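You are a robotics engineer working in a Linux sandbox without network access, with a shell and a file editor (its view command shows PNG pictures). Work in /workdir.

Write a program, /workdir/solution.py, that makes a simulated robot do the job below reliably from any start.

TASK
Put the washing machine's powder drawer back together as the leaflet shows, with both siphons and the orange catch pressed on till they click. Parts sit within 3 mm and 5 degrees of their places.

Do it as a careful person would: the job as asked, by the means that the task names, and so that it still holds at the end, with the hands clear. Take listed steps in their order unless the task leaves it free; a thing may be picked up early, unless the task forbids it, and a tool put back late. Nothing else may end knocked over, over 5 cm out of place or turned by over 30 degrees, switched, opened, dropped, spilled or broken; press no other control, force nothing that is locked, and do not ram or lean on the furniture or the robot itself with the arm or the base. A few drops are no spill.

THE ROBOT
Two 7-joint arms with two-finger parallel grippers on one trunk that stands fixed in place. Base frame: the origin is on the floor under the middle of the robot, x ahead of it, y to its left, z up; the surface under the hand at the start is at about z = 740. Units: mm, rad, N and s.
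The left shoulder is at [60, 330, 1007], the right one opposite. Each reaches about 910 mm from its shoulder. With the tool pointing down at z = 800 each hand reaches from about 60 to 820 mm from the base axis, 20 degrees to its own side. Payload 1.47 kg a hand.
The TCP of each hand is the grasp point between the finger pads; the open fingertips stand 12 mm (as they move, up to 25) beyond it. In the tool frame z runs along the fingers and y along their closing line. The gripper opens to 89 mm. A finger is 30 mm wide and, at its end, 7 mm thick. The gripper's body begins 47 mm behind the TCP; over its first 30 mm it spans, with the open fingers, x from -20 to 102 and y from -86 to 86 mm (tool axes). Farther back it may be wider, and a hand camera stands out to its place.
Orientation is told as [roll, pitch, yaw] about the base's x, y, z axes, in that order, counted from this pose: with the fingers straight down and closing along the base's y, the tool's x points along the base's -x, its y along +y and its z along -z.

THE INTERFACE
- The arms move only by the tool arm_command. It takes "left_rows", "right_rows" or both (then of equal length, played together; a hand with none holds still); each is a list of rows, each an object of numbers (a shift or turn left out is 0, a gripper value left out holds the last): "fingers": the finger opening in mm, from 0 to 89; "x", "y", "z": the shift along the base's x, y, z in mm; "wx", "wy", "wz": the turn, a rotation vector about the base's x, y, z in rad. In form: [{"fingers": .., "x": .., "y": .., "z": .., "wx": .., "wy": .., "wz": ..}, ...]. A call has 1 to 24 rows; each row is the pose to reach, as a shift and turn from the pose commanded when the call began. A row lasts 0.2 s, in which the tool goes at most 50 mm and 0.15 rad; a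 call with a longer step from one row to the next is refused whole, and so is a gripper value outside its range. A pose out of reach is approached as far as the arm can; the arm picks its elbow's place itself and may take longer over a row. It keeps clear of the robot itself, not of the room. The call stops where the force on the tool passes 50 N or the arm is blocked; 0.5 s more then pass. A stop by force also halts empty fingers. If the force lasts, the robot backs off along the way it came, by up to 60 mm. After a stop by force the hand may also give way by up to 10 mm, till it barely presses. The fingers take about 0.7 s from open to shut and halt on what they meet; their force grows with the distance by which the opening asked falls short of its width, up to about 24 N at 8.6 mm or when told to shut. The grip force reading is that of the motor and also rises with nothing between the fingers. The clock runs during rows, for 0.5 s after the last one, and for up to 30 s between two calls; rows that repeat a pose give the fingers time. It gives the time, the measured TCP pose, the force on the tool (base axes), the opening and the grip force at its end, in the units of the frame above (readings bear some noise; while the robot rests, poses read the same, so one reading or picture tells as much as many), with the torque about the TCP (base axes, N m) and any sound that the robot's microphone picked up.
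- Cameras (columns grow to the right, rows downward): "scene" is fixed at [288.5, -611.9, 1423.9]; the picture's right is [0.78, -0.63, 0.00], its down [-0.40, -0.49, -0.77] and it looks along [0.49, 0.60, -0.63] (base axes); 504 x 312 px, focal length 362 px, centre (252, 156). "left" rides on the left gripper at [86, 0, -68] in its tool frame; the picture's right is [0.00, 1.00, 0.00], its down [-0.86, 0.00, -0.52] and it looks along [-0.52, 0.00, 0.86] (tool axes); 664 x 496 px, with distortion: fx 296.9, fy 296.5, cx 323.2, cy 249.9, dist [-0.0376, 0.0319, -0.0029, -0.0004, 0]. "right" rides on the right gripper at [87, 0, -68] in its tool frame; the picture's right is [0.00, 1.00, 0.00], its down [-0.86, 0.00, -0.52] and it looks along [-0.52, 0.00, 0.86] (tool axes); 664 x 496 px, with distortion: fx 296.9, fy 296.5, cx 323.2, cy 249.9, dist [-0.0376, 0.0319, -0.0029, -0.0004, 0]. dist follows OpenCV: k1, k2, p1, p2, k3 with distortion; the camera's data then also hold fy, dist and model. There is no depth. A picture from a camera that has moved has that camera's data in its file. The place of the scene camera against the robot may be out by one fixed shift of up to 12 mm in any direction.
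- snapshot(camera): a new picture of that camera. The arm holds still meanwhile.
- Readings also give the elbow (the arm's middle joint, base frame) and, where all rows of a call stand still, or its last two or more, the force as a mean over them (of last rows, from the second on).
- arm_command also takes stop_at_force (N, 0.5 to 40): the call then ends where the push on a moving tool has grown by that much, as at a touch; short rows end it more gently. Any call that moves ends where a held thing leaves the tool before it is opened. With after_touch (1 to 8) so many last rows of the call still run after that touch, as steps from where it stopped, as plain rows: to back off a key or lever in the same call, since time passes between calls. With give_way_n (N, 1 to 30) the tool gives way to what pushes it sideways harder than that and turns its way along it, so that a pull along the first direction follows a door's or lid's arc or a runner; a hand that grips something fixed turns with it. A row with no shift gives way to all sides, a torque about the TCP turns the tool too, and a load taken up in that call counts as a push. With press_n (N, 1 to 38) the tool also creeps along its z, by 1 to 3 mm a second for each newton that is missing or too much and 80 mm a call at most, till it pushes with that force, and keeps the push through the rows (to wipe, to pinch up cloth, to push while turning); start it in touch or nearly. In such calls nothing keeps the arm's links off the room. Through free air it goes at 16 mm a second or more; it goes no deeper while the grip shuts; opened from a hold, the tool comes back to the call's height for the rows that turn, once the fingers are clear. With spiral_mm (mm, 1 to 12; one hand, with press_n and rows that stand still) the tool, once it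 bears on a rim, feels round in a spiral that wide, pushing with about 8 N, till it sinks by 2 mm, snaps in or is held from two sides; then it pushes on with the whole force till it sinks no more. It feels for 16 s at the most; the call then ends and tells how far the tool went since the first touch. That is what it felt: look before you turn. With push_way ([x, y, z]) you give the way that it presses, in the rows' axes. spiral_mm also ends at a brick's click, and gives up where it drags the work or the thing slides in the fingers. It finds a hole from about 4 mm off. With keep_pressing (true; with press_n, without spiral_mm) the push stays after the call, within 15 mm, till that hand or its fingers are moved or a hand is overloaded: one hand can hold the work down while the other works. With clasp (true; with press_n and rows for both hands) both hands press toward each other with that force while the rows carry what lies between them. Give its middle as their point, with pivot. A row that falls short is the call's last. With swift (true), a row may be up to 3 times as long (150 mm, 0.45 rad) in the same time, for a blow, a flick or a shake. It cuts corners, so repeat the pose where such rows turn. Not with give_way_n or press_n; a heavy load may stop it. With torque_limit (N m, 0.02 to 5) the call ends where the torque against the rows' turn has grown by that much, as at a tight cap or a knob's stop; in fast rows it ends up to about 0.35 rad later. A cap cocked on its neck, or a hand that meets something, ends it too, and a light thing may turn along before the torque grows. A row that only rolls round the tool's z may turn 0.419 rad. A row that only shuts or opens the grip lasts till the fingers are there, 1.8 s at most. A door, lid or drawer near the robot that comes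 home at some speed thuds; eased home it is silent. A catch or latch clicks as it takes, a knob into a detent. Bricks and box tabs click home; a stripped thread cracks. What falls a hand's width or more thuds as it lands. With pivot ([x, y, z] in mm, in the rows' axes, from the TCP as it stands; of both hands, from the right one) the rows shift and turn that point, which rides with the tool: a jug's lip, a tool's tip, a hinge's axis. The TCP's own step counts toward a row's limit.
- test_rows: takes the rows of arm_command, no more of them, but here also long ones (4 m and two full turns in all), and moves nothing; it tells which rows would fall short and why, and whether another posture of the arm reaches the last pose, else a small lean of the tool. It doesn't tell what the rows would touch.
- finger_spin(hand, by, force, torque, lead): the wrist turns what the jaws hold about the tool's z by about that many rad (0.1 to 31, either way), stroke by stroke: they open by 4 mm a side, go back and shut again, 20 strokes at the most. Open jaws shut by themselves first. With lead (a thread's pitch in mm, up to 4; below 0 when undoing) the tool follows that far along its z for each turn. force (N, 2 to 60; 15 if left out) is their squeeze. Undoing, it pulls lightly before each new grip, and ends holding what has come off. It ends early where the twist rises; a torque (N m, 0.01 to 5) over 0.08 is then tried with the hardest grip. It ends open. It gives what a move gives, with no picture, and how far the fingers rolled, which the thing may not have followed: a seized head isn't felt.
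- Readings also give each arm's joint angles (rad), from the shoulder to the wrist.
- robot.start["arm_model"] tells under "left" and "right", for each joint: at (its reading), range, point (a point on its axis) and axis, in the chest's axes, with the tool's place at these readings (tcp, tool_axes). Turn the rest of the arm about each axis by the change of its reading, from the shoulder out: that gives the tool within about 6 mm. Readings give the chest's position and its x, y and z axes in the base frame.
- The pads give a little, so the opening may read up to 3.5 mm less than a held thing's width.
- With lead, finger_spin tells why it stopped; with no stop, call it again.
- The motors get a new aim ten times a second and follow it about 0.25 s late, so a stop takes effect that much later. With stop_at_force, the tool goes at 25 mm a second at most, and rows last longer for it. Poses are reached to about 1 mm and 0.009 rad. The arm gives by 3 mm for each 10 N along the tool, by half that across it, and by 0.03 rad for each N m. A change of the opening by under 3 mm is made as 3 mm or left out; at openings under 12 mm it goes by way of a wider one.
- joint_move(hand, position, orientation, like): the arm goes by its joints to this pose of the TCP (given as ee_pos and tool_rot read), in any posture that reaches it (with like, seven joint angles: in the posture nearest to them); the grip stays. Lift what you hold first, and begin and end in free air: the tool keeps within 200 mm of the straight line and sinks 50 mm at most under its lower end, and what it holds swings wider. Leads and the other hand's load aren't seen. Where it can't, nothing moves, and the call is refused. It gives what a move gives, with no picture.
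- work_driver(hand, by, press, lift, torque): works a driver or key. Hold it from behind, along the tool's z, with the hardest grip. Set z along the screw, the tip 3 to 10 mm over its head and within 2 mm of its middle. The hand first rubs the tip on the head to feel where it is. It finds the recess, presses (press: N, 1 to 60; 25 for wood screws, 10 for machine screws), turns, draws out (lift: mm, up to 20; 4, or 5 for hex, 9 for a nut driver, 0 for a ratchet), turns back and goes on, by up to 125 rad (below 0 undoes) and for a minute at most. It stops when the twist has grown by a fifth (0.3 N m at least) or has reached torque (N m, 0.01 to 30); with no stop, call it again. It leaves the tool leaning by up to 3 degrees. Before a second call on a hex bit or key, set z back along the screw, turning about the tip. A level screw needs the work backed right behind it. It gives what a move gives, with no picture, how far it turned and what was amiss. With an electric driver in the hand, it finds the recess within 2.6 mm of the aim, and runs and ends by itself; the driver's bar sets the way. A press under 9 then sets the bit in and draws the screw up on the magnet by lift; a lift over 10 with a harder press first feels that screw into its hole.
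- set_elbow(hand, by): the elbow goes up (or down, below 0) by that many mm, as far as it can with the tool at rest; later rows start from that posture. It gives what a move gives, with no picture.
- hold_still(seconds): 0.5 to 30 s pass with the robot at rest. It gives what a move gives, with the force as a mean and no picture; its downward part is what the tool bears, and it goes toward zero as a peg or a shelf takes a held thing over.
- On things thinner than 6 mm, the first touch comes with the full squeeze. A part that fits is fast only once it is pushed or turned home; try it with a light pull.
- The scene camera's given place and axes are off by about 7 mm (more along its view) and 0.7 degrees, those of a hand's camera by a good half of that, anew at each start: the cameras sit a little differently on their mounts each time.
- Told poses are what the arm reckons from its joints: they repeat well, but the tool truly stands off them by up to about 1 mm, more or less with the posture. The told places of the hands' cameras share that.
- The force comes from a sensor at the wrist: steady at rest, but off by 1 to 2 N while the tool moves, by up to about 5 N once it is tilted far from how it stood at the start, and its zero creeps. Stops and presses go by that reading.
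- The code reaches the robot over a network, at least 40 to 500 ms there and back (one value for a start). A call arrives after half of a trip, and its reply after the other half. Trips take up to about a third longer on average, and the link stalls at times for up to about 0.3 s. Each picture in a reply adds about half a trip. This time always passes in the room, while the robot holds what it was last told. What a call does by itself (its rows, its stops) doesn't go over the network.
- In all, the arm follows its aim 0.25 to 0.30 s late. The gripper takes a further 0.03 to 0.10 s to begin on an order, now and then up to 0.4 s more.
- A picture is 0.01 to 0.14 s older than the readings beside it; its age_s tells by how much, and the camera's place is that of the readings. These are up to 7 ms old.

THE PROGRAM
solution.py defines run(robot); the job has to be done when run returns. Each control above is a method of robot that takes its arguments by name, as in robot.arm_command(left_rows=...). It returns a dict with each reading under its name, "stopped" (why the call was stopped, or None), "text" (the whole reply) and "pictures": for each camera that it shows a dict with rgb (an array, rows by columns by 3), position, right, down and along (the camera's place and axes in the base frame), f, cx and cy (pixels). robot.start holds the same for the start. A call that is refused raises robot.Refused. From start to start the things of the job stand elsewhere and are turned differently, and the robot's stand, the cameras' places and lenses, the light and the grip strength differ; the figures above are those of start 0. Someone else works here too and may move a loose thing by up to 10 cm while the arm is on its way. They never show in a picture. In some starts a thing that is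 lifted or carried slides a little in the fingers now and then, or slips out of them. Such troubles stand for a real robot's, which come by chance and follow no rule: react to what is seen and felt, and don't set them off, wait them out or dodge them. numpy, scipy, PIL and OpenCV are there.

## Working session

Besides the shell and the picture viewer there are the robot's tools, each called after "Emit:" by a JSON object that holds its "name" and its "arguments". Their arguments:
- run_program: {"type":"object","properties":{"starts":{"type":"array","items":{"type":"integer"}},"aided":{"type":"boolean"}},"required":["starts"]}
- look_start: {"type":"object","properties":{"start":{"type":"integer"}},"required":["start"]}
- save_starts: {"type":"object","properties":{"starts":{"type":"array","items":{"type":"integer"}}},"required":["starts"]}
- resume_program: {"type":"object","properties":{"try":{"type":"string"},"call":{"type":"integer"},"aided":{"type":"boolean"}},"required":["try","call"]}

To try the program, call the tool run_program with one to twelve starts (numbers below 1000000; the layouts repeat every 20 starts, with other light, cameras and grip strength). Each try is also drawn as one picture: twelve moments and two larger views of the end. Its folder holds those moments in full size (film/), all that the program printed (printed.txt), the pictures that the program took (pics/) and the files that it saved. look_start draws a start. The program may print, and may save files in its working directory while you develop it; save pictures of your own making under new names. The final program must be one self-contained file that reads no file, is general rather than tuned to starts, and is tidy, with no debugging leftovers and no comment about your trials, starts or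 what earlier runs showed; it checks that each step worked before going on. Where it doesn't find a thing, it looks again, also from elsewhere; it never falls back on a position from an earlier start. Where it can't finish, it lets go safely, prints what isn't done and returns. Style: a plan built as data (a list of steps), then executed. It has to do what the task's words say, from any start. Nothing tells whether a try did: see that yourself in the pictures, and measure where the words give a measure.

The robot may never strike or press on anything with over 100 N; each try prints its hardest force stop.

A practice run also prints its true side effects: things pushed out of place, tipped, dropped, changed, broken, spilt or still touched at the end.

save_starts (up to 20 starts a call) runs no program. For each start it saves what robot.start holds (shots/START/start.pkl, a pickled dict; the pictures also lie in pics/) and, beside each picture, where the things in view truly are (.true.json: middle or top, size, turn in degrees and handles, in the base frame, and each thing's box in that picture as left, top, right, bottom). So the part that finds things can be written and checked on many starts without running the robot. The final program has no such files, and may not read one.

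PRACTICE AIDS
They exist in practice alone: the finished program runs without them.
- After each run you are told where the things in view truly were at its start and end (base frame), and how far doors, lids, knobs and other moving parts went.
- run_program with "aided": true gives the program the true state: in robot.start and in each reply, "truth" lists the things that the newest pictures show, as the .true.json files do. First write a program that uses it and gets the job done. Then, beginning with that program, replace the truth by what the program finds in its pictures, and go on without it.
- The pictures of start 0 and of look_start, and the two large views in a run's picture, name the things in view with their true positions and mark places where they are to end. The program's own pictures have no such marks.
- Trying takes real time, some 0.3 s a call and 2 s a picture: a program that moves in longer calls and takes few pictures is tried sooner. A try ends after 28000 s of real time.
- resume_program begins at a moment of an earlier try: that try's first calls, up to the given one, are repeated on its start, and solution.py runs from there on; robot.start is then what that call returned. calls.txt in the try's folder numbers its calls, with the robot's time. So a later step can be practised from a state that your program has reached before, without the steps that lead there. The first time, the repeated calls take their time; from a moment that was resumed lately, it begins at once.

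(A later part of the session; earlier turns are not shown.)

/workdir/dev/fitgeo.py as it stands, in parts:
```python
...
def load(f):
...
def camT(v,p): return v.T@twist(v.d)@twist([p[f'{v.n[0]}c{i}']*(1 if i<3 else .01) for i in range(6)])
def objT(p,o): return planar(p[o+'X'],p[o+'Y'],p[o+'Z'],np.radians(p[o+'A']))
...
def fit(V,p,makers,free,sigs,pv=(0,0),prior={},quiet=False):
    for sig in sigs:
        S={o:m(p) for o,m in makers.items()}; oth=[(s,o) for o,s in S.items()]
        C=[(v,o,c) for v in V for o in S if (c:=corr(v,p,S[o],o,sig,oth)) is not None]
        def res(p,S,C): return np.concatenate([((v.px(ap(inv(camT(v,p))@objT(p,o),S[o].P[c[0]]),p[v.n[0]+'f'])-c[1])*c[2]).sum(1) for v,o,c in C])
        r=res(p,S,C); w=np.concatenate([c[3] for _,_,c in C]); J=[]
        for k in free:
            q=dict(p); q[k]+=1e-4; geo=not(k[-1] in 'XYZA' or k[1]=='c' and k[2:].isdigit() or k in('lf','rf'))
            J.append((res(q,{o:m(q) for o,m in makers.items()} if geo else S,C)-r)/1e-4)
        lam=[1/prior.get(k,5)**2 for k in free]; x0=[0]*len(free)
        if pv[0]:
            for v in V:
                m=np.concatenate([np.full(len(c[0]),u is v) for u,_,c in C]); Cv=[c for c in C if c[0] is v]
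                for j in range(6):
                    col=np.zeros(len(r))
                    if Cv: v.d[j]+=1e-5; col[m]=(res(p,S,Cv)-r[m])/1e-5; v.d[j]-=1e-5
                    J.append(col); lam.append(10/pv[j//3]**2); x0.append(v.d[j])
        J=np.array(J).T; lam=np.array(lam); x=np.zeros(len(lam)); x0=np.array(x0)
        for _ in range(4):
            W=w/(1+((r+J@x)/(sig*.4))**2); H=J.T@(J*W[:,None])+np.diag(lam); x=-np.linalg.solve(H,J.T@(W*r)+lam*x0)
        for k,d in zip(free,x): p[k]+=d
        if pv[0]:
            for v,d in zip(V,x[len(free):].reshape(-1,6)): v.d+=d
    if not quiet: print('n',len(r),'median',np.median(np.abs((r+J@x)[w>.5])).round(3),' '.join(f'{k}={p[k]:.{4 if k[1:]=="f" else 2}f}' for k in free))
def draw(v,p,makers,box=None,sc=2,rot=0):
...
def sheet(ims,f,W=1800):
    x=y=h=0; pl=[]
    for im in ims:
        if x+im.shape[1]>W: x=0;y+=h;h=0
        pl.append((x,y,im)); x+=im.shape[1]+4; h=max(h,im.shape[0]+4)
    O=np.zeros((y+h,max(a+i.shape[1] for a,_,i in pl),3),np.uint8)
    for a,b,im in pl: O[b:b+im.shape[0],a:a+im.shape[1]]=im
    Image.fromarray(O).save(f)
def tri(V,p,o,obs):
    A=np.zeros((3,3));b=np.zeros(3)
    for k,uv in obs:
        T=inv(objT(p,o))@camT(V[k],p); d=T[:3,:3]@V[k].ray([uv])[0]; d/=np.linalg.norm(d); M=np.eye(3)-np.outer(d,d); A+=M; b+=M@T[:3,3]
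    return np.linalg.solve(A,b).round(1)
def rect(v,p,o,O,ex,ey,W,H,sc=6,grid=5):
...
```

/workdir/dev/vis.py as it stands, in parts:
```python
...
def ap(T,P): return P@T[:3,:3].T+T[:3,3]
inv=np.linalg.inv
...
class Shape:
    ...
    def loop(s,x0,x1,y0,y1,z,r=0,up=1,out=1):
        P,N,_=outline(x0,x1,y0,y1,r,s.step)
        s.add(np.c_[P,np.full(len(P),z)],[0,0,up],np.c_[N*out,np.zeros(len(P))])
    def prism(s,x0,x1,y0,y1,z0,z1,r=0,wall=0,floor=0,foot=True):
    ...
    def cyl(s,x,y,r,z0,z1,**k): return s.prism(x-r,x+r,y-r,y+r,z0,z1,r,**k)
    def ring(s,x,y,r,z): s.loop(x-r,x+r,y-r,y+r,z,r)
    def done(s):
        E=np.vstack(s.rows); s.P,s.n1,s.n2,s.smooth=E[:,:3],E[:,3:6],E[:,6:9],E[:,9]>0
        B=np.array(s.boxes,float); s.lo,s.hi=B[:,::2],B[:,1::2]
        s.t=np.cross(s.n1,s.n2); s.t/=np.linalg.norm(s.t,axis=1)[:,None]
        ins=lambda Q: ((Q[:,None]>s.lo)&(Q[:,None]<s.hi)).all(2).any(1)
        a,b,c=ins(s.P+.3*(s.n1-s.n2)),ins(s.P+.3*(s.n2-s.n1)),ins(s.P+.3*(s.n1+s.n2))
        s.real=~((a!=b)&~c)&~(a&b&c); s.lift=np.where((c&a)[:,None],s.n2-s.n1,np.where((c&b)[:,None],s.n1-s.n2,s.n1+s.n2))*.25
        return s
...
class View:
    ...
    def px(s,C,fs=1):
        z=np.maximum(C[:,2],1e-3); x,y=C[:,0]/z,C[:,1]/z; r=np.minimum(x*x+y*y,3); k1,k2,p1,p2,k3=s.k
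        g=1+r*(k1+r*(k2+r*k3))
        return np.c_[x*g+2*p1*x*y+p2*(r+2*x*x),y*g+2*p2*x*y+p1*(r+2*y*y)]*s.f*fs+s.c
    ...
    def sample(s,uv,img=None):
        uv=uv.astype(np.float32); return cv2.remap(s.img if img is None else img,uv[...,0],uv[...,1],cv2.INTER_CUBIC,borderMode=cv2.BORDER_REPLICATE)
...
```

View /tmp/a.png

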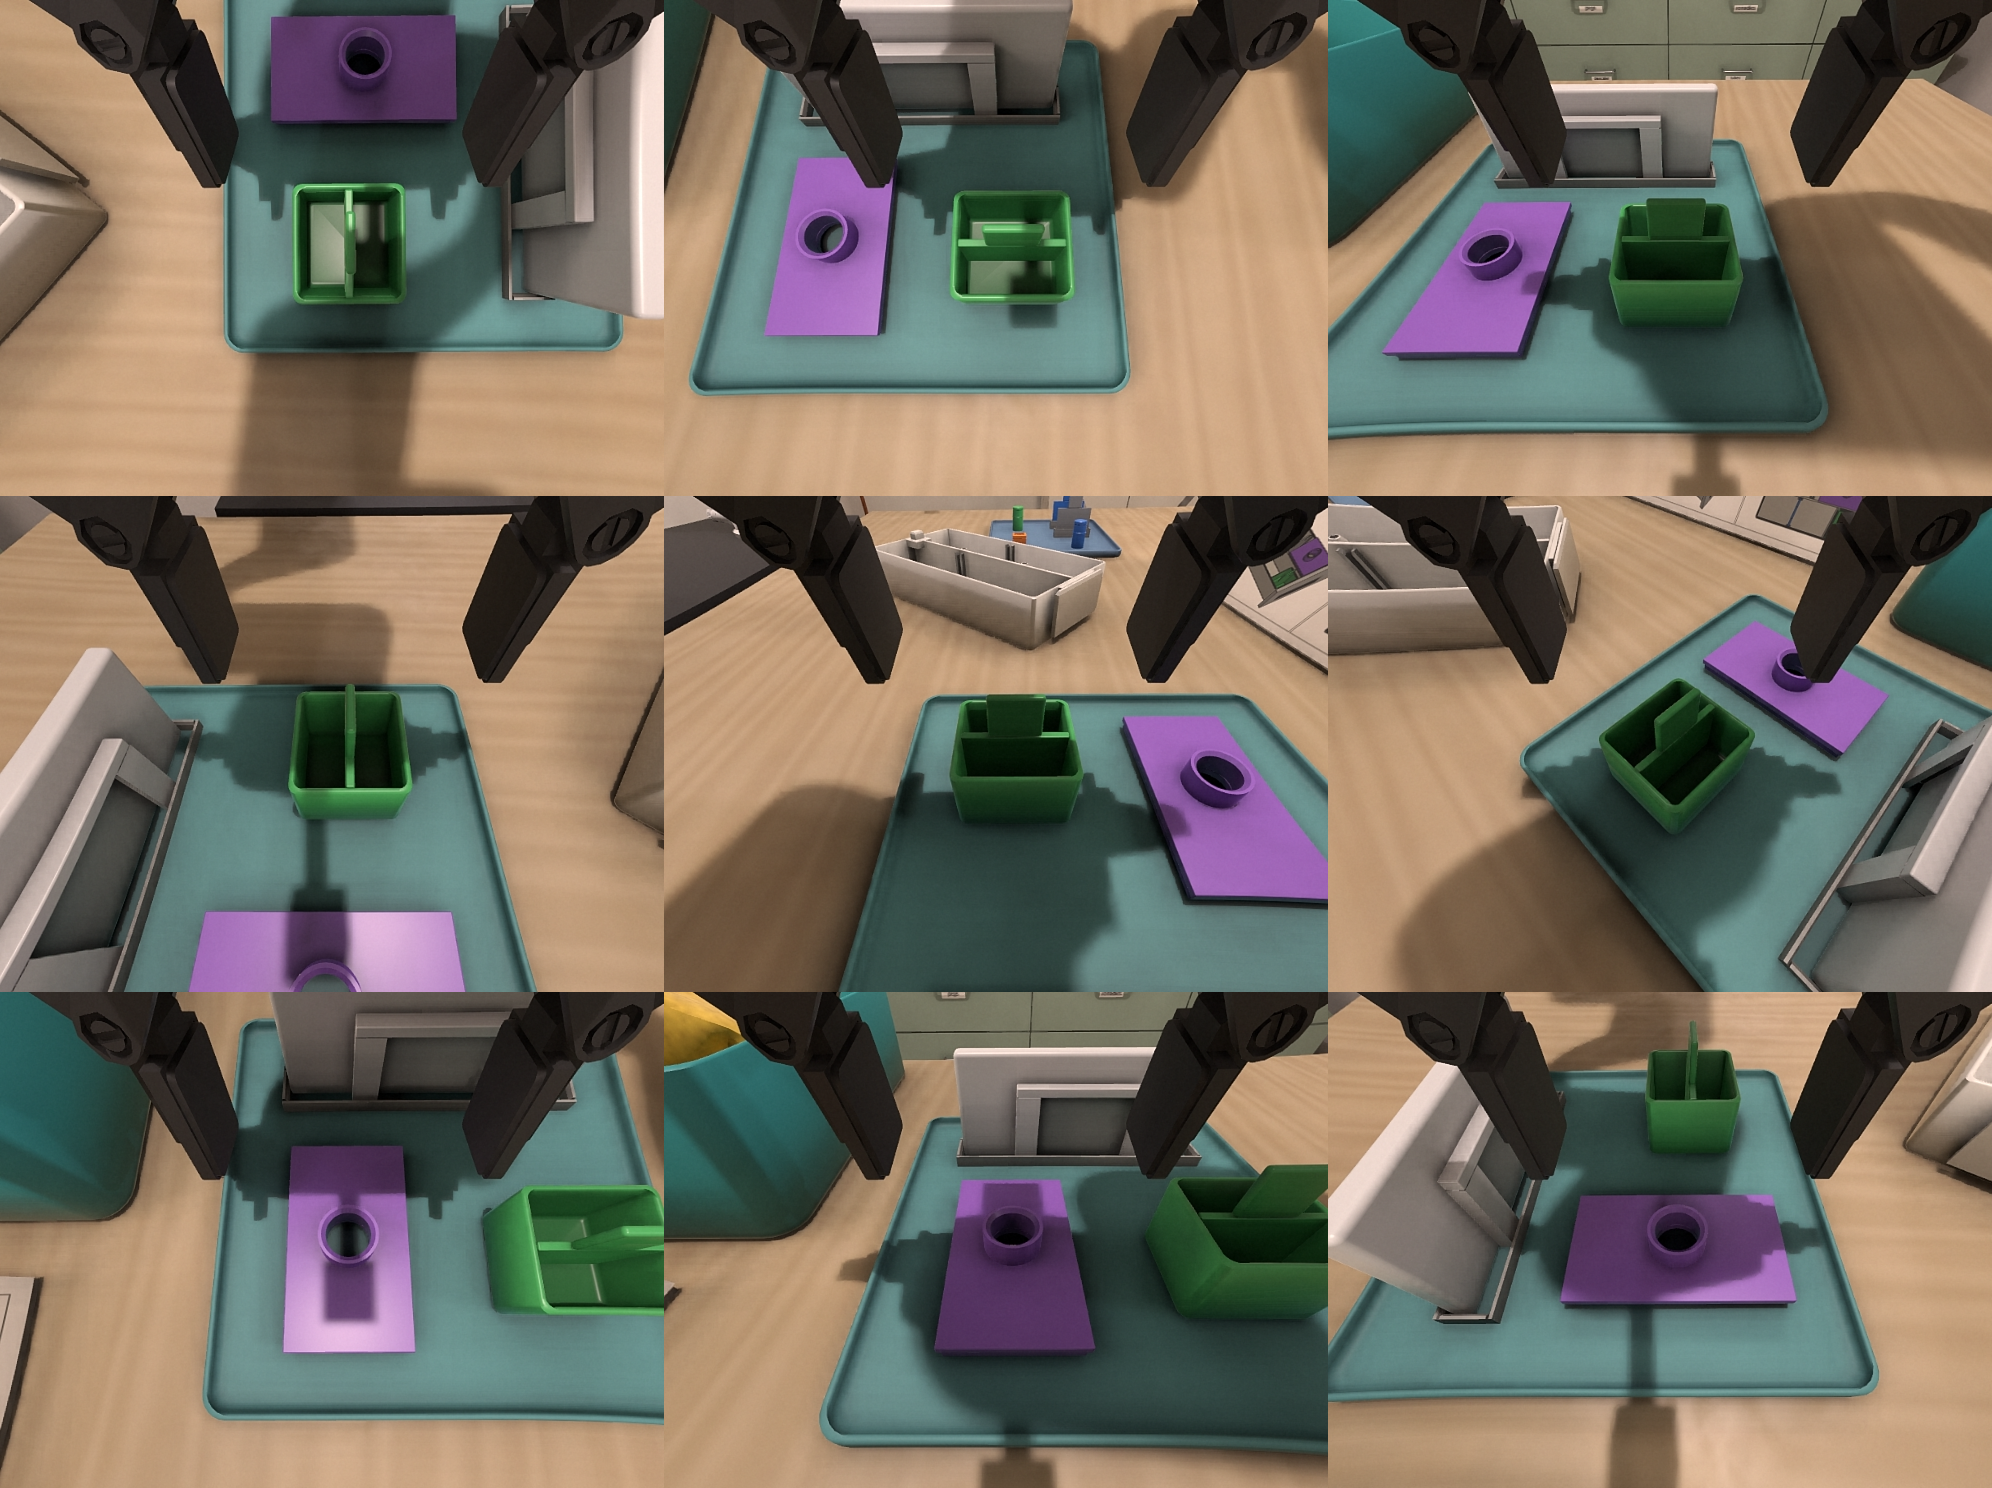

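```bash
cd /workdir; sed -i "s/k\[1\]=='c'/k[1:2]=='c'/" dev/fitgeo.py; rm /tmp/a.png; time python3 dev/g1.py
```

```text
n 10381 median 0.795 rc0=1.73 rc1=0.45 rc2=0.56 rc3=-0.19 rc4=1.21 rc5=-0.22 dX=506.96 dY=-13.46 dA=-39.92
n 10389 median 0.336 rc0=3.48 rc1=0.13 rc2=1.98 rc3=-0.26 rc4=0.61 rc5=0.26 dX=507.03 dY=-13.08 dA=-40.32 hl=124.71 hw=64.74 h=49.06 wall=2.42 mid=1.39 midh=49.27 gx=-59.96 gy=31.67 bx=40.12 by=31.74 pr=4.07 ph=39.73 pi=2.88 rr=15.00 fl=3.11
n 10326 median 0.219 rc0=3.59 rc1=-0.22 rc2=1.97 rc3=-0.40 rc4=0.57 rc5=0.26 dX=507.08 dY=-13.17 dA=-40.33 rf=1.0008 hl=124.75 hw=64.76 h=48.87 wall=2.43 mid=1.39 midh=49.04 gx=-59.98 gy=31.71 bx=40.04 by=31.71 pr=4.03 ph=39.55 pi=2.87 rr=15.00 fl=3.21
[0.0731644  0.09558477 0.12002623 0.00049909 0.0002774  0.00026833]
real	0m9.083s
user	0m7.523s
sys	0m0.716s
```

```bash
cd /workdir; cat > /tmp/t2.py <<'E'
import sys; sys.path.insert(0,'/workdir/dev')
from fitgeo import *
V=load('runs/005_start4/out.pkl'); p,ds=pickle.load(open('/tmp/p1.pkl','rb'))
for v,d in zip(V,ds): v.d=d
for k in range(21): print(k,(inv(objT(p,'d'))@camT(V[k],p))[:3,3].round(),end='; ')
X,Y,Z=np.eye(3)
ims=[rect(V[k],p,'d',(-45,70,40),X,-Y,50,140,6) for k in(4,5,6)]
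ims+=[rect(V[k],p,'d',(105,50,46),X,-Y,40,100,8) for k in(8,10)]
ims+=[rect(V[k],p,'d',(-135,20,57),X,-Y,45,40,8) for k in(1,3,2,17)]
ims+=[rect(V[14],p,'d',(133,-50,60),Y,-Z,100,65,5),rect(V[19],p,'d',(-45,-62.5,55),X,-Z,125,60,5),rect(V[20],p,'d',(-45,62.5,55),X,-Z,60,60,5)]
sheet(ims,'/tmp/a.png',1650)
E
python3 /tmp/t2.py
```

```text
0 [-136.    2.  185.]; 1 [-104.   28.  185.]; 2 [-76.  -5. 185.]; 3 [-66.   3. 185.]; 4 [-33.  28. 185.]; 5 [ -6.  -4. 185.]; 6 [  4.   3. 185.]; 7 [ 38.  29. 185.]; 8 [ 63.  -4. 185.]; 9 [ 89.   3. 184.]; 10 [122.  29. 185.]; 11 [148.  -3. 185.]; 12 [  2.   2. 268.]; 13 [  8.   1. 268.]; 14 [230.  -4. 138.]; 15 [ 164. -121.  139.]; 16 [154. 114. 147.]; 17 [-216.    2.  135.]; 18 [-108.   71.  162.]; 19 [  1. -54. 164.]; 20 [  7.  52. 164.]; 
```

View /tmp/a.png

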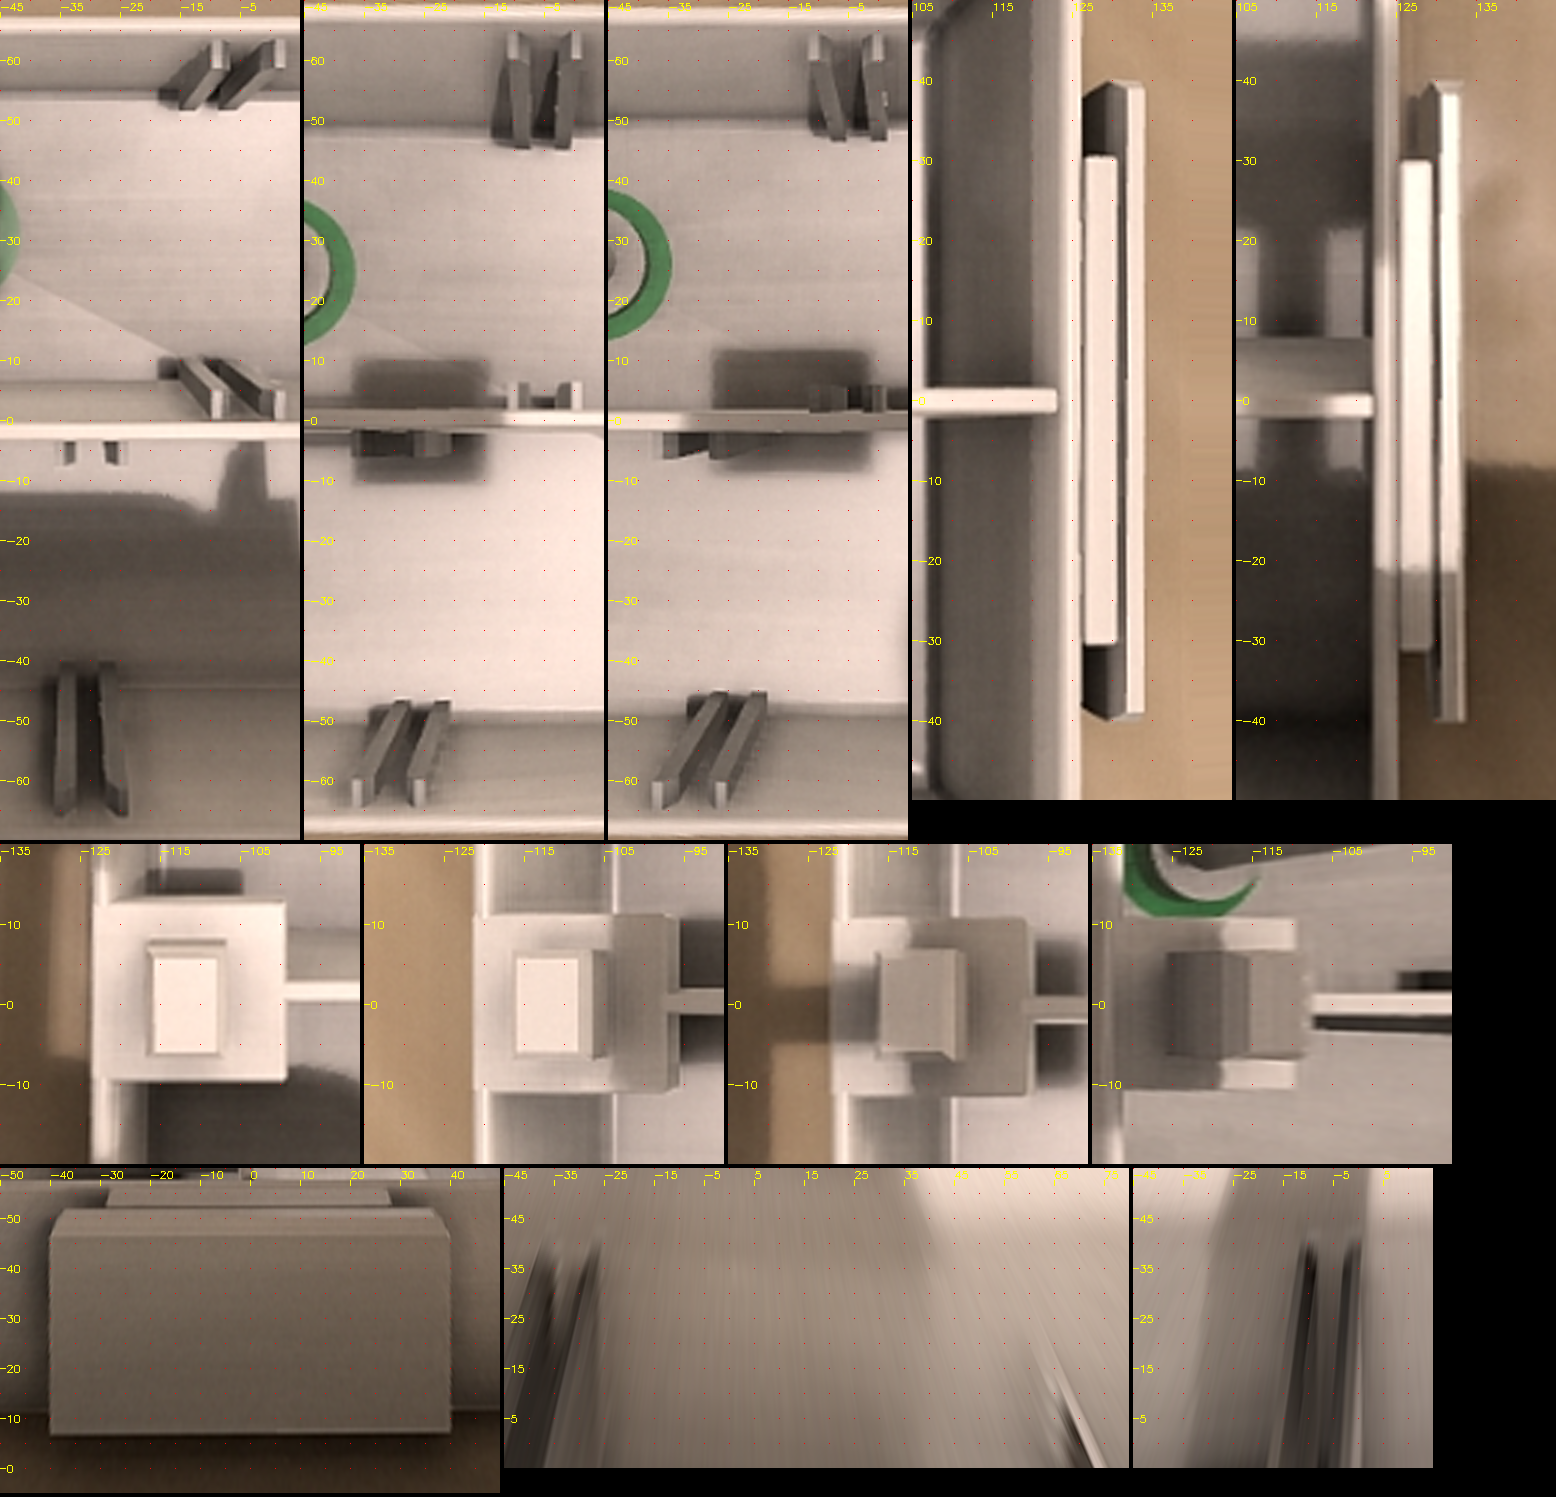

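```bash
cd /workdir; cat > dev/g2.py <<'E'
import sys; sys.path.insert(0,'/workdir/dev')
from fitgeo import *
V=load('runs/005_start4/out.pkl'); p,ds=pickle.load(open('/tmp/p1.pkl','rb'))
for v,d in zip(V,ds): v.d=d
new=dict(px0=-125.,px1=-100.,pw=11.,pz1=49.,pz0=44.,sx=-112.3,sy=0.,shx=4.,shy=6.,sz=57.,nx=129.5,nw=30.,nz=47.,fx0=130.,fx1=133.,fw=39.,fz1=47.,fz0=7.,
 r1=-5.,r2=-30.,rin=2.7,rout=4.7,rd=4.,rz=38.,cx0=63.,cx1=65.5,cz=29.,br=10.,bh=6.)
p.update(new)
def drawer(p):
    s=Shape(4); g=type('G',(),p)
    s.prism(-g.hl,g.hl,-g.hw,g.hw,0,g.h,5,g.wall,g.fl,foot=False)
    s.prism(g.px1,g.hl-g.wall,-g.mid,g.mid,g.fl,g.midh,foot=False)
    s.prism(g.cx0,g.cx1,-g.hw+g.wall,-g.mid,g.fl,g.cz,foot=False)
    s.step=2
    s.prism(g.px0,g.px1,-g.pw,g.pw,g.pz0,g.pz1,foot=False)
    s.loop(g.sx-g.shx,g.sx+g.shx,g.sy-g.shy,g.sy+g.shy,g.sz); s.boxes.append((g.sx-g.shx,g.sx+g.shx,-g.shy,g.shy,g.pz1,g.sz))
    s.prism(g.hl,g.nx,-g.nw,g.nw,g.fz0,g.nz,foot=False)
    s.prism(g.fx0,g.fx1,-g.fw,g.fw,g.fz0,g.fz1)
    for x,k in((g.r1,1),(g.r2,-1)):
        for a,b in((g.mid,g.mid+g.rd),(g.hw-g.wall-g.rd,g.hw-g.wall)):
            for c,d in((g.rin,g.rout),(-g.rout,-g.rin)): s.prism(x+c,x+d,*sorted((a*k,b*k)),g.fl,g.rz,foot=False)
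    for x,y in((g.gx,g.gy),(g.bx,g.by)):
        s.step=1.5; s.cyl(x,y,g.pr,g.bh,g.ph,foot=False); s.ring(x,y,g.pi,g.ph); s.step=3; s.ring(x,y,g.rr,g.fl); s.cyl(x,y,g.br,g.fl,g.bh,foot=False)
    return s.done()
if __name__=='__main__':
    D=[v for v in V if v.tag=='drawer']; M={'d':drawer}; cam=[f'rc{i}' for i in range(6)]
    geo='hl hw h wall mid midh gx gy bx by pr ph pi rr fl'.split()
    fit(D,p,M,list(new),[3,3,2,2,1.5,1.5,1,1])
    fit(D,p,M,cam+['dX','dY','dA']+geo+list(new),[1,1,.8],pv=(.7,.003))
    pickle.dump((p,[v.d for v in V]),open('/tmp/p2.pkl','wb'))
    sheet([draw(V[k],p,M,b,3) for k,b in((4,(100,90,420,380)),(8,(150,10,480,230)),(17,(160,160,470,300)))],'/tmp/a.png',2000)
E
time python3 dev/g2.py
```

```text
n 20973 median 0.217 px0=-124.84 px1=-98.97 pw=11.87 pz1=49.10 pz0=44.02 sx=-111.94 sy=-0.06 shx=3.83 shy=5.83 sz=57.52 nx=129.08 nw=29.80 nz=49.08 fx0=129.35 fx1=133.38 fw=39.97 fz1=46.55 fz0=7.43 r1=-5.00 r2=-30.03 rin=2.46 rout=5.78 rd=4.77 rz=40.83 cx0=63.67 cx1=63.68 cz=21.33 br=11.46 bh=7.43
n 20651 median 0.185 rc0=3.56 rc1=-0.23 rc2=2.04 rc3=-0.40 rc4=0.58 rc5=0.26 dX=507.10 dY=-13.21 dA=-40.33 hl=124.76 hw=64.72 h=48.88 wall=2.47 mid=1.37 midh=48.99 gx=-60.03 gy=31.74 bx=40.01 by=31.75 pr=4.04 ph=39.42 pi=2.87 rr=15.00 fl=3.30 px0=-124.91 px1=-99.03 pw=11.87 pz1=48.96 pz0=44.03 sx=-111.99 sy=-0.07 shx=3.83 shy=5.83 sz=57.44 nx=129.02 nw=29.81 nz=49.07 fx0=129.19 fx1=133.26 fw=39.98 fz1=46.55 fz0=7.17 r1=-5.03 r2=-30.05 rin=2.46 rout=5.81 rd=4.72 rz=41.60 cx0=63.66 cx1=63.66 cz=21.24 br=11.47 bh=7.31
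real	0m16.936s
user	0m17.158s
sys	0m0.651s
```

```bash
cd /workdir; cat > dev/g3.py <<'E'
import sys; sys.path.insert(0,'/workdir/dev')
from fitgeo import *
import g2
V=g2.V; p,ds=pickle.load(open('/tmp/p2.pkl','rb'))
for v,d in zip(V,ds): v.d=d
def G(p): return type('G',(),p)
for o,c in dict(i=(540,-295),l=(645,-305),f=(595,-405),v=(660,270),g=(660,340),s=(660,200),b=(560,330),c=(560,230)).items():
    p.update({o+'X':c[0]+0.,o+'Y':c[1]+0.,o+'Z':743.3,o+'A':-90.})
ins=dict(ihx=27.5,ihy=29.5,ih=44.,iw=3.,im=2.,imh=44.,it=14.,ith=64.,itx=2.)
def insert(p):
    s=Shape(2); g=G(p); s.prism(-g.ihx,g.ihx,-g.ihy,g.ihy,0,g.ih,5,g.iw,3); s.prism(-g.im,g.im,-g.ihy+g.iw,g.ihy-g.iw,3,g.imh,foot=False); s.prism(-g.itx,g.itx,-g.it,g.it,g.imh,g.ith,foot=False); return s.done()
lid_=dict(lhx=55.,lhy=31.5,lz0=8.,lz1=11.,lr=15.,lh=24.,lw=3.,lpx=52.,lpy=29.,lox=0.,loy=0.,lqx=0.,lqy=0.)
def lid(p):
    s=Shape(2); g=G(p); s.prism(-g.lhx,g.lhx,-g.lhy,g.lhy,g.lz0,g.lz1); s.cyl(g.lox,g.loy,g.lr,g.lz1,g.lh,wall=g.lw); s.prism(g.lqx-g.lpx,g.lqx+g.lpx,g.lqy-g.lpy,g.lqy+g.lpy,0,g.lz0); return s.done()
fr=dict(qx0=0.,qx1=10.,qhy=85.,qh=72.,qb=-10.,qw=45.,qi=31.,qz1=54.,qz0=50.,qzb=6.)
def front(p):
    s=Shape(2); g=G(p); s.prism(g.qx0,g.qx1,-g.qhy,g.qhy,0,g.qh,2,foot=False); s.prism(g.qb,g.qx0,-g.qw,g.qw,g.qz0,g.qz1)
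    s.prism(g.qb,g.qx0,-g.qw,-g.qi,g.qzb,g.qz0);s.prism(g.qb,g.qx0,g.qi,g.qw,g.qzb,g.qz0); s.boxes.append((-14,14,-89,89,0,6)); return s.done()
pl=dict(vt=2.,vw=29.5,vh=44.,vtw=12.,vth=62.,vtt=2.,ht=5.,hw_=33.,hh=14.,hwall=2.)
def plate(p):
    s=Shape(2); g=G(p); s.prism(-g.vt,g.vt,-g.vw,g.vw,0,g.vh,foot=False); s.prism(-g.vtt,g.vtt,-g.vtw,g.vtw,g.vh,g.vth,foot=False); s.prism(-g.ht,g.ht,-g.hw_,g.hw_,0,g.hh,0,g.hwall,0); return s.done()
si=dict(sr=10.,sh=38.,sr0=10.)
def siphon(p):
    s=Shape(1.5); g=G(p); s.cyl(0,0,g.sr0,0,g.sh-4); s.cyl(0,0,g.sr,g.sh-4,g.sh,foot=False); return s.done()
ca=dict(chx=10.,chy=12.,ch=13.5)
def catch(p):
    s=Shape(1.5); g=G(p); s.prism(-g.chx,g.chx,-g.chy,g.chy,0,g.ch); return s.done()
if __name__=='__main__':
    D=V[21:38]; M=dict(i=insert,l=lid,f=front)
    fit(D,p,M,[o+k for o in 'ilf' for k in 'XYA'],[5,4,3,2])
    fit(D,p,M,[o+k for o in 'ilf' for k in 'XYA']+list(ins)+list(lid_)+[k for k in fr if k!='qx1'] if p.update(ins) is None else 0,[4,4,3,3,2,2,1.5,1],pv=(.7,.003)) if 0 else 0
p.update(ins);p.update(lid_);p.update(fr);p.update(pl);p.update(si);p.update(ca)
E
python3 - <<'E'
s=open('/workdir/dev/g3.py').read()
a=s.index("if __name__"); b=s.index("p.update(ins);p.update(lid_)")
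s=s[:a]+s[b:]+'''
if __name__=='__main__':
    D=V[21:38]; M=dict(i=insert,l=lid,f=front); P=[o+k for o in 'ilf' for k in 'XYA']
    fit(D,p,M,P,[5,4,3,2])
    fit(D,p,M,P+list(ins)+list(lid_)+[k for k in fr if k!='qx1'],[4,4,3,3,2,2,1.5,1,1],pv=(.7,.003))
    ims=[draw(V[k],p,{o:M[o]},'auto',3,1) for k,o in((26,'i'),(25,'i'),(31,'l'),(29,'l'),(34,'f'),(35,'f'))]
    D=V[38:]; M=dict(v=plate,g=plate,s=siphon,b=siphon,c=catch); cam=[f'lc{i}' for i in range(6)]; P=[o+k for o in 'vgc' for k in 'XYA']+['sX','sY','bX','bY']
    fit(D,p,M,cam,[8,6,5,4,3,3])
    fit(D,p,M,cam+P+list(pl)+list(si)+list(ca),[3,3,2,2,1.5,1,1],pv=(.7,.003))
    ims+=[draw(V[k],p,{o:M[o]},'auto',4,1) for k,o in((40,'v'),(43,'v'),(42,'b'),(46,'s'),(56,'c'))]
    pickle.dump((p,[v.d for v in V]),open('/tmp/p3.pkl','wb'))
    sheet(ims,'/tmp/a.png',1800)
'''
open('/workdir/dev/g3.py','w').write(s)
E
time python3 dev/g3.py
```

```text
n 16535 median 0.857 iX=540.97 iY=-294.73 iA=-90.09 lX=645.97 lY=-304.68 lA=-90.04 fX=595.72 fY=-403.76 fA=-90.09
n 18652 median 0.185 iX=540.89 iY=-294.80 iA=-90.06 lX=645.86 lY=-304.87 lA=-90.05 fX=595.78 fY=-405.00 fA=-90.03 ihx=27.35 ihy=29.16 ih=39.70 iw=2.38 im=1.85 imh=39.63 it=12.34 ith=63.14 itx=2.00 lhx=54.80 lhy=31.35 lz0=10.90 lz1=10.88 lr=14.47 lh=24.01 lw=1.56 lpx=52.36 lpy=31.36 lox=0.02 loy=-0.01 lqx=-2.40 lqy=-0.02 qx0=-1.67 qhy=84.63 qh=70.41 qb=-10.32 qw=46.03 qi=30.89 qz1=53.33 qz0=48.55 qzb=5.34
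n 14636 median 0.787 lc0=1.28 lc1=0.63 lc2=-6.94 lc3=0.10 lc4=0.23 lc5=-0.85
n 15109 median 0.186 lc0=1.20 lc1=0.57 lc2=-6.62 lc3=0.20 lc4=0.25 lc5=-0.84 vX=659.67 vY=269.76 vA=-89.98 gX=659.67 gY=339.86 gA=-89.99 cX=559.68 cY=229.70 cA=-89.87 sX=659.68 sY=199.76 bX=559.65 bY=329.78 vt=2.03 vw=29.54 vh=44.04 vtw=11.26 vth=61.30 vtt=1.85 ht=5.56 hw_=33.24 hh=14.04 hwall=1.73 sr=10.49 sh=37.22 sr0=10.47 chx=9.92 chy=11.95 ch=13.51
real	0m22.497s
user	0m22.312s
sys	0m0.797s
```

View /tmp/a.png

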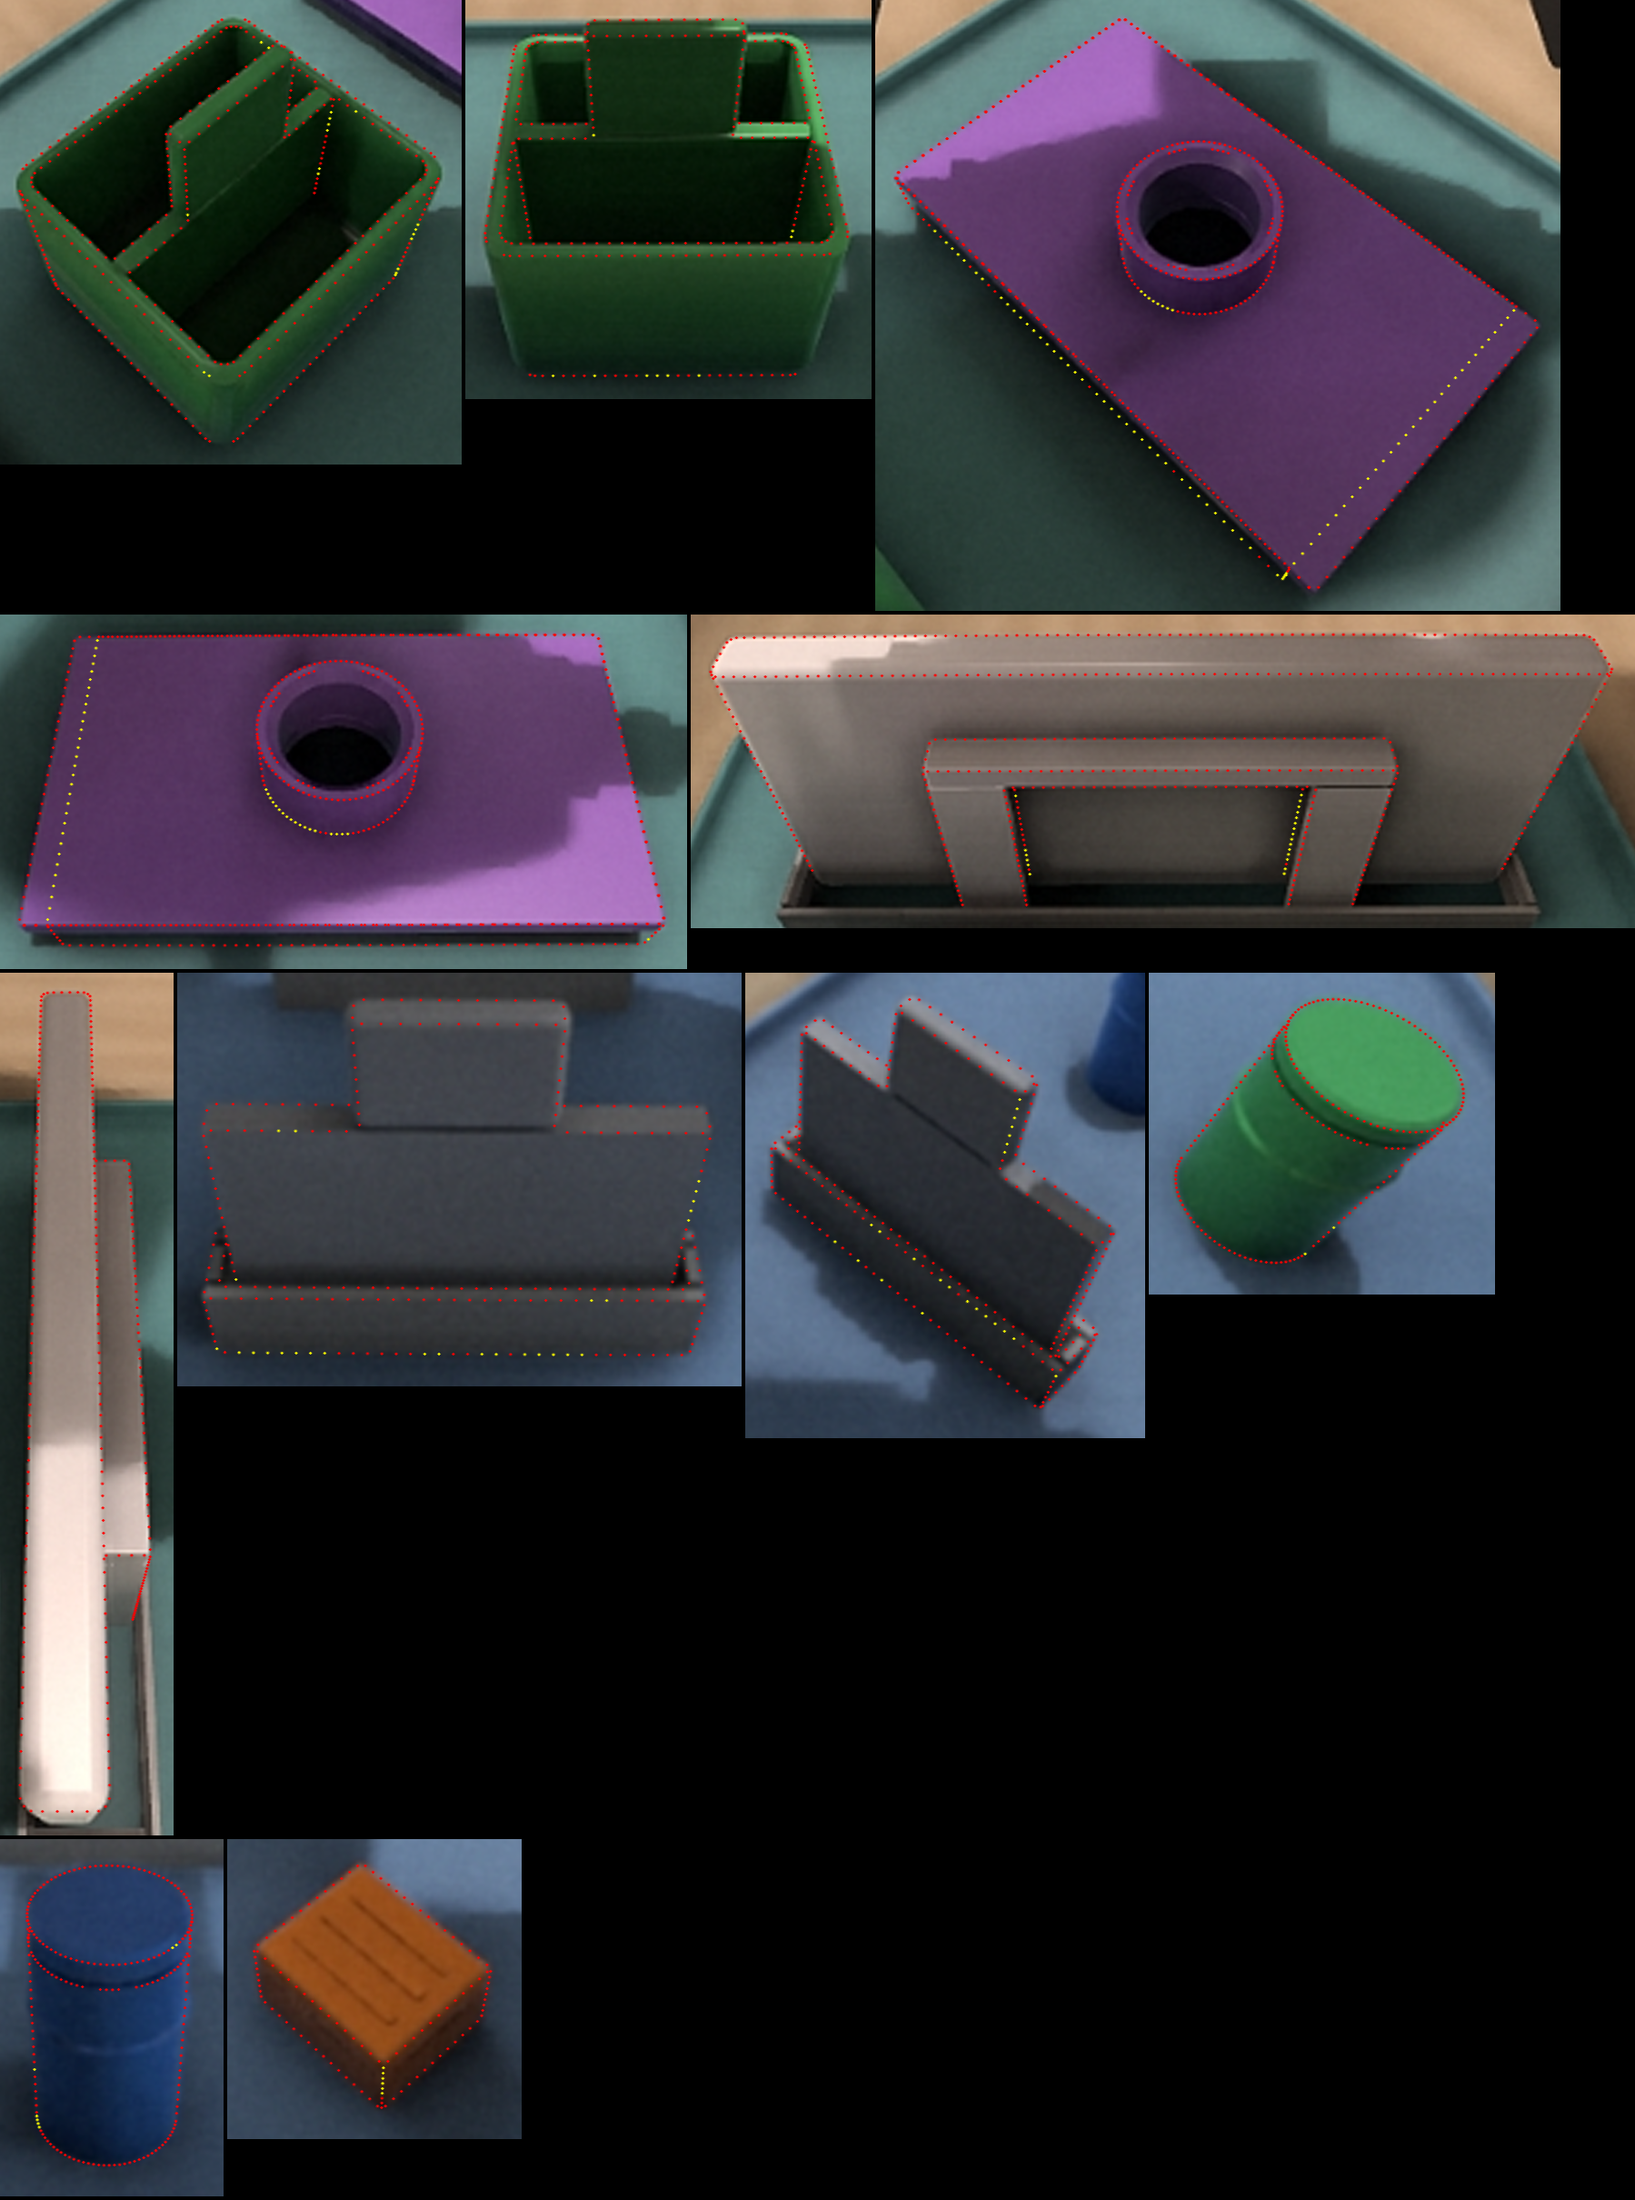

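```bash
cd /workdir; cat > /tmp/t3.py <<'E'
import sys; sys.path.insert(0,'/workdir/dev')
from fitgeo import *
o=pickle.load(open('runs/004_start4/out.pkl','rb'))
v=View(o[8][2]['pictures']['right'])
p,ds=pickle.load(open('/tmp/p3.pkl','rb')); v.n='right'; v.d=np.zeros(6)
V=[View(x[2]['pictures']['right']) for x in o]
for u in V: u.n='right'; u.d=np.zeros(6)
p.update(wX=0,wY=0,wZ=0,wA=0)
f=lambda x,y,s:(663.5-(x+.5)/s,495.5-(y+.5)/s)
A=tri(V,p,'w',[(0,f(880,680,2.2)),(6,f(1327-929,957-694,1.4)),(3-1,f(741,977-694,1.4)),(5,f(1326-929,483,1.4))])
B=tri(V,p,'w',[(0,f(1228,882,2.2)),(6,f(1600-929,1118-694,1.4)),(5,f(1600-929,643,1.4))])
C=tri(V,p,'w',[(0,f(304,888,2.2)),(2,f(259,1146-694,1.4)),(1,f(243,680,1.4))])
D=tri(V,p,'w',[(0,f(1223,222,2.2)),(5,f(1592-929,124,1.4))])
print(A,B,C,D)
ex=(B-C)/np.linalg.norm(B-C); ey=B-D; ey-=ex*(ey@ex); ey/=np.linalg.norm(ey); print(ex,ey,np.linalg.norm(B-C),np.linalg.norm(B-D))
ims=[]
for k in(8,6):
    gx,gy=np.meshgrid(np.arange(1300)/10,np.arange(800)/10); P=A+ex*15+ey*8+gx[...,None]*ex+gy[...,None]*ey
    ims.append(V[k].sample(V[k].px(ap(inv(camT(V[k],p)),P.reshape(-1,3))).reshape(*gx.shape,2),V[k].rgb))
Image.fromarray(ims[0]).save('/tmp/a.png')
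for im in ims:
  im=im.astype(float)
  for name,prof in(('row lid',im[170:200].mean(0)),('row mid',im[255:275].mean(0)),('row low',im[470:520].mean(0)),('col lid',im[:,1000:1030].mean(1)),('col bare',im[:,450:480].mean(1))):
    g=np.linalg.norm(np.gradient(cv2.GaussianBlur(prof,(1,0),0,sigmaY=1.5),axis=0),axis=1); print(name,[i for i in range(1,len(g)-1) if g[i]>g[i-1] and g[i]>g[i+1] and g[i]>3])
E
python3 /tmp/t3.py
```

```text
[ 848.3 -127.2  825. ] [ 815.6 -288.3  743.7] [779.3 129.4 745.4] [ 950.9 -268.7 1005.9]
[ 0.08657744 -0.99623687 -0.00405459] [-0.46036279 -0.03639764 -0.88698439] 419.2777957392927 295.7010145400248
row lid [29, 49, 507, 516, 523, 532, 587, 598, 1037, 1043, 1054, 1063, 1076, 1085, 1095, 1103, 1132, 1142, 1151]
row mid [18, 28, 49, 226, 248, 259, 330, 341, 354, 364, 507, 519, 533, 584, 600, 753, 773, 857, 875, 1039, 1053, 1075, 1084, 1093, 1102, 1131, 1141, 1151]
row low [23, 43, 392, 402, 426, 787, 794, 826, 906, 915, 924, 933, 1015, 1056, 1086, 1097, 1129, 1140]
col lid [118, 133, 145, 405, 676, 784, 797]
col bare [4, 19, 119, 132, 153, 163, 392, 401, 410, 419, 659, 675, 689, 776, 786, 796]
row lid [20, 32, 52, 62, 512, 521, 528, 536, 581, 590, 599, 1043, 1058, 1070, 1091, 1102, 1131, 1143]
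row mid [18, 31, 51, 231, 253, 263, 333, 348, 356, 365, 513, 522, 529, 538, 547, 583, 592, 602, 757, 782, 861, 880, 1041, 1049, 1060, 1090, 1100, 1109, 1137, 1147, 1157]
row low [19, 30, 52, 62, 411, 426, 435, 800, 835, 914, 924, 1025, 1063, 1091, 1102, 1138, 1150, 1160]
col lid [120, 135, 146, 394, 402, 412, 422, 433, 640, 665, 675, 686, 780, 789, 797]
col bare [5, 136, 158, 169, 383, 392, 401, 409, 418, 427, 661, 679, 691, 786]
```

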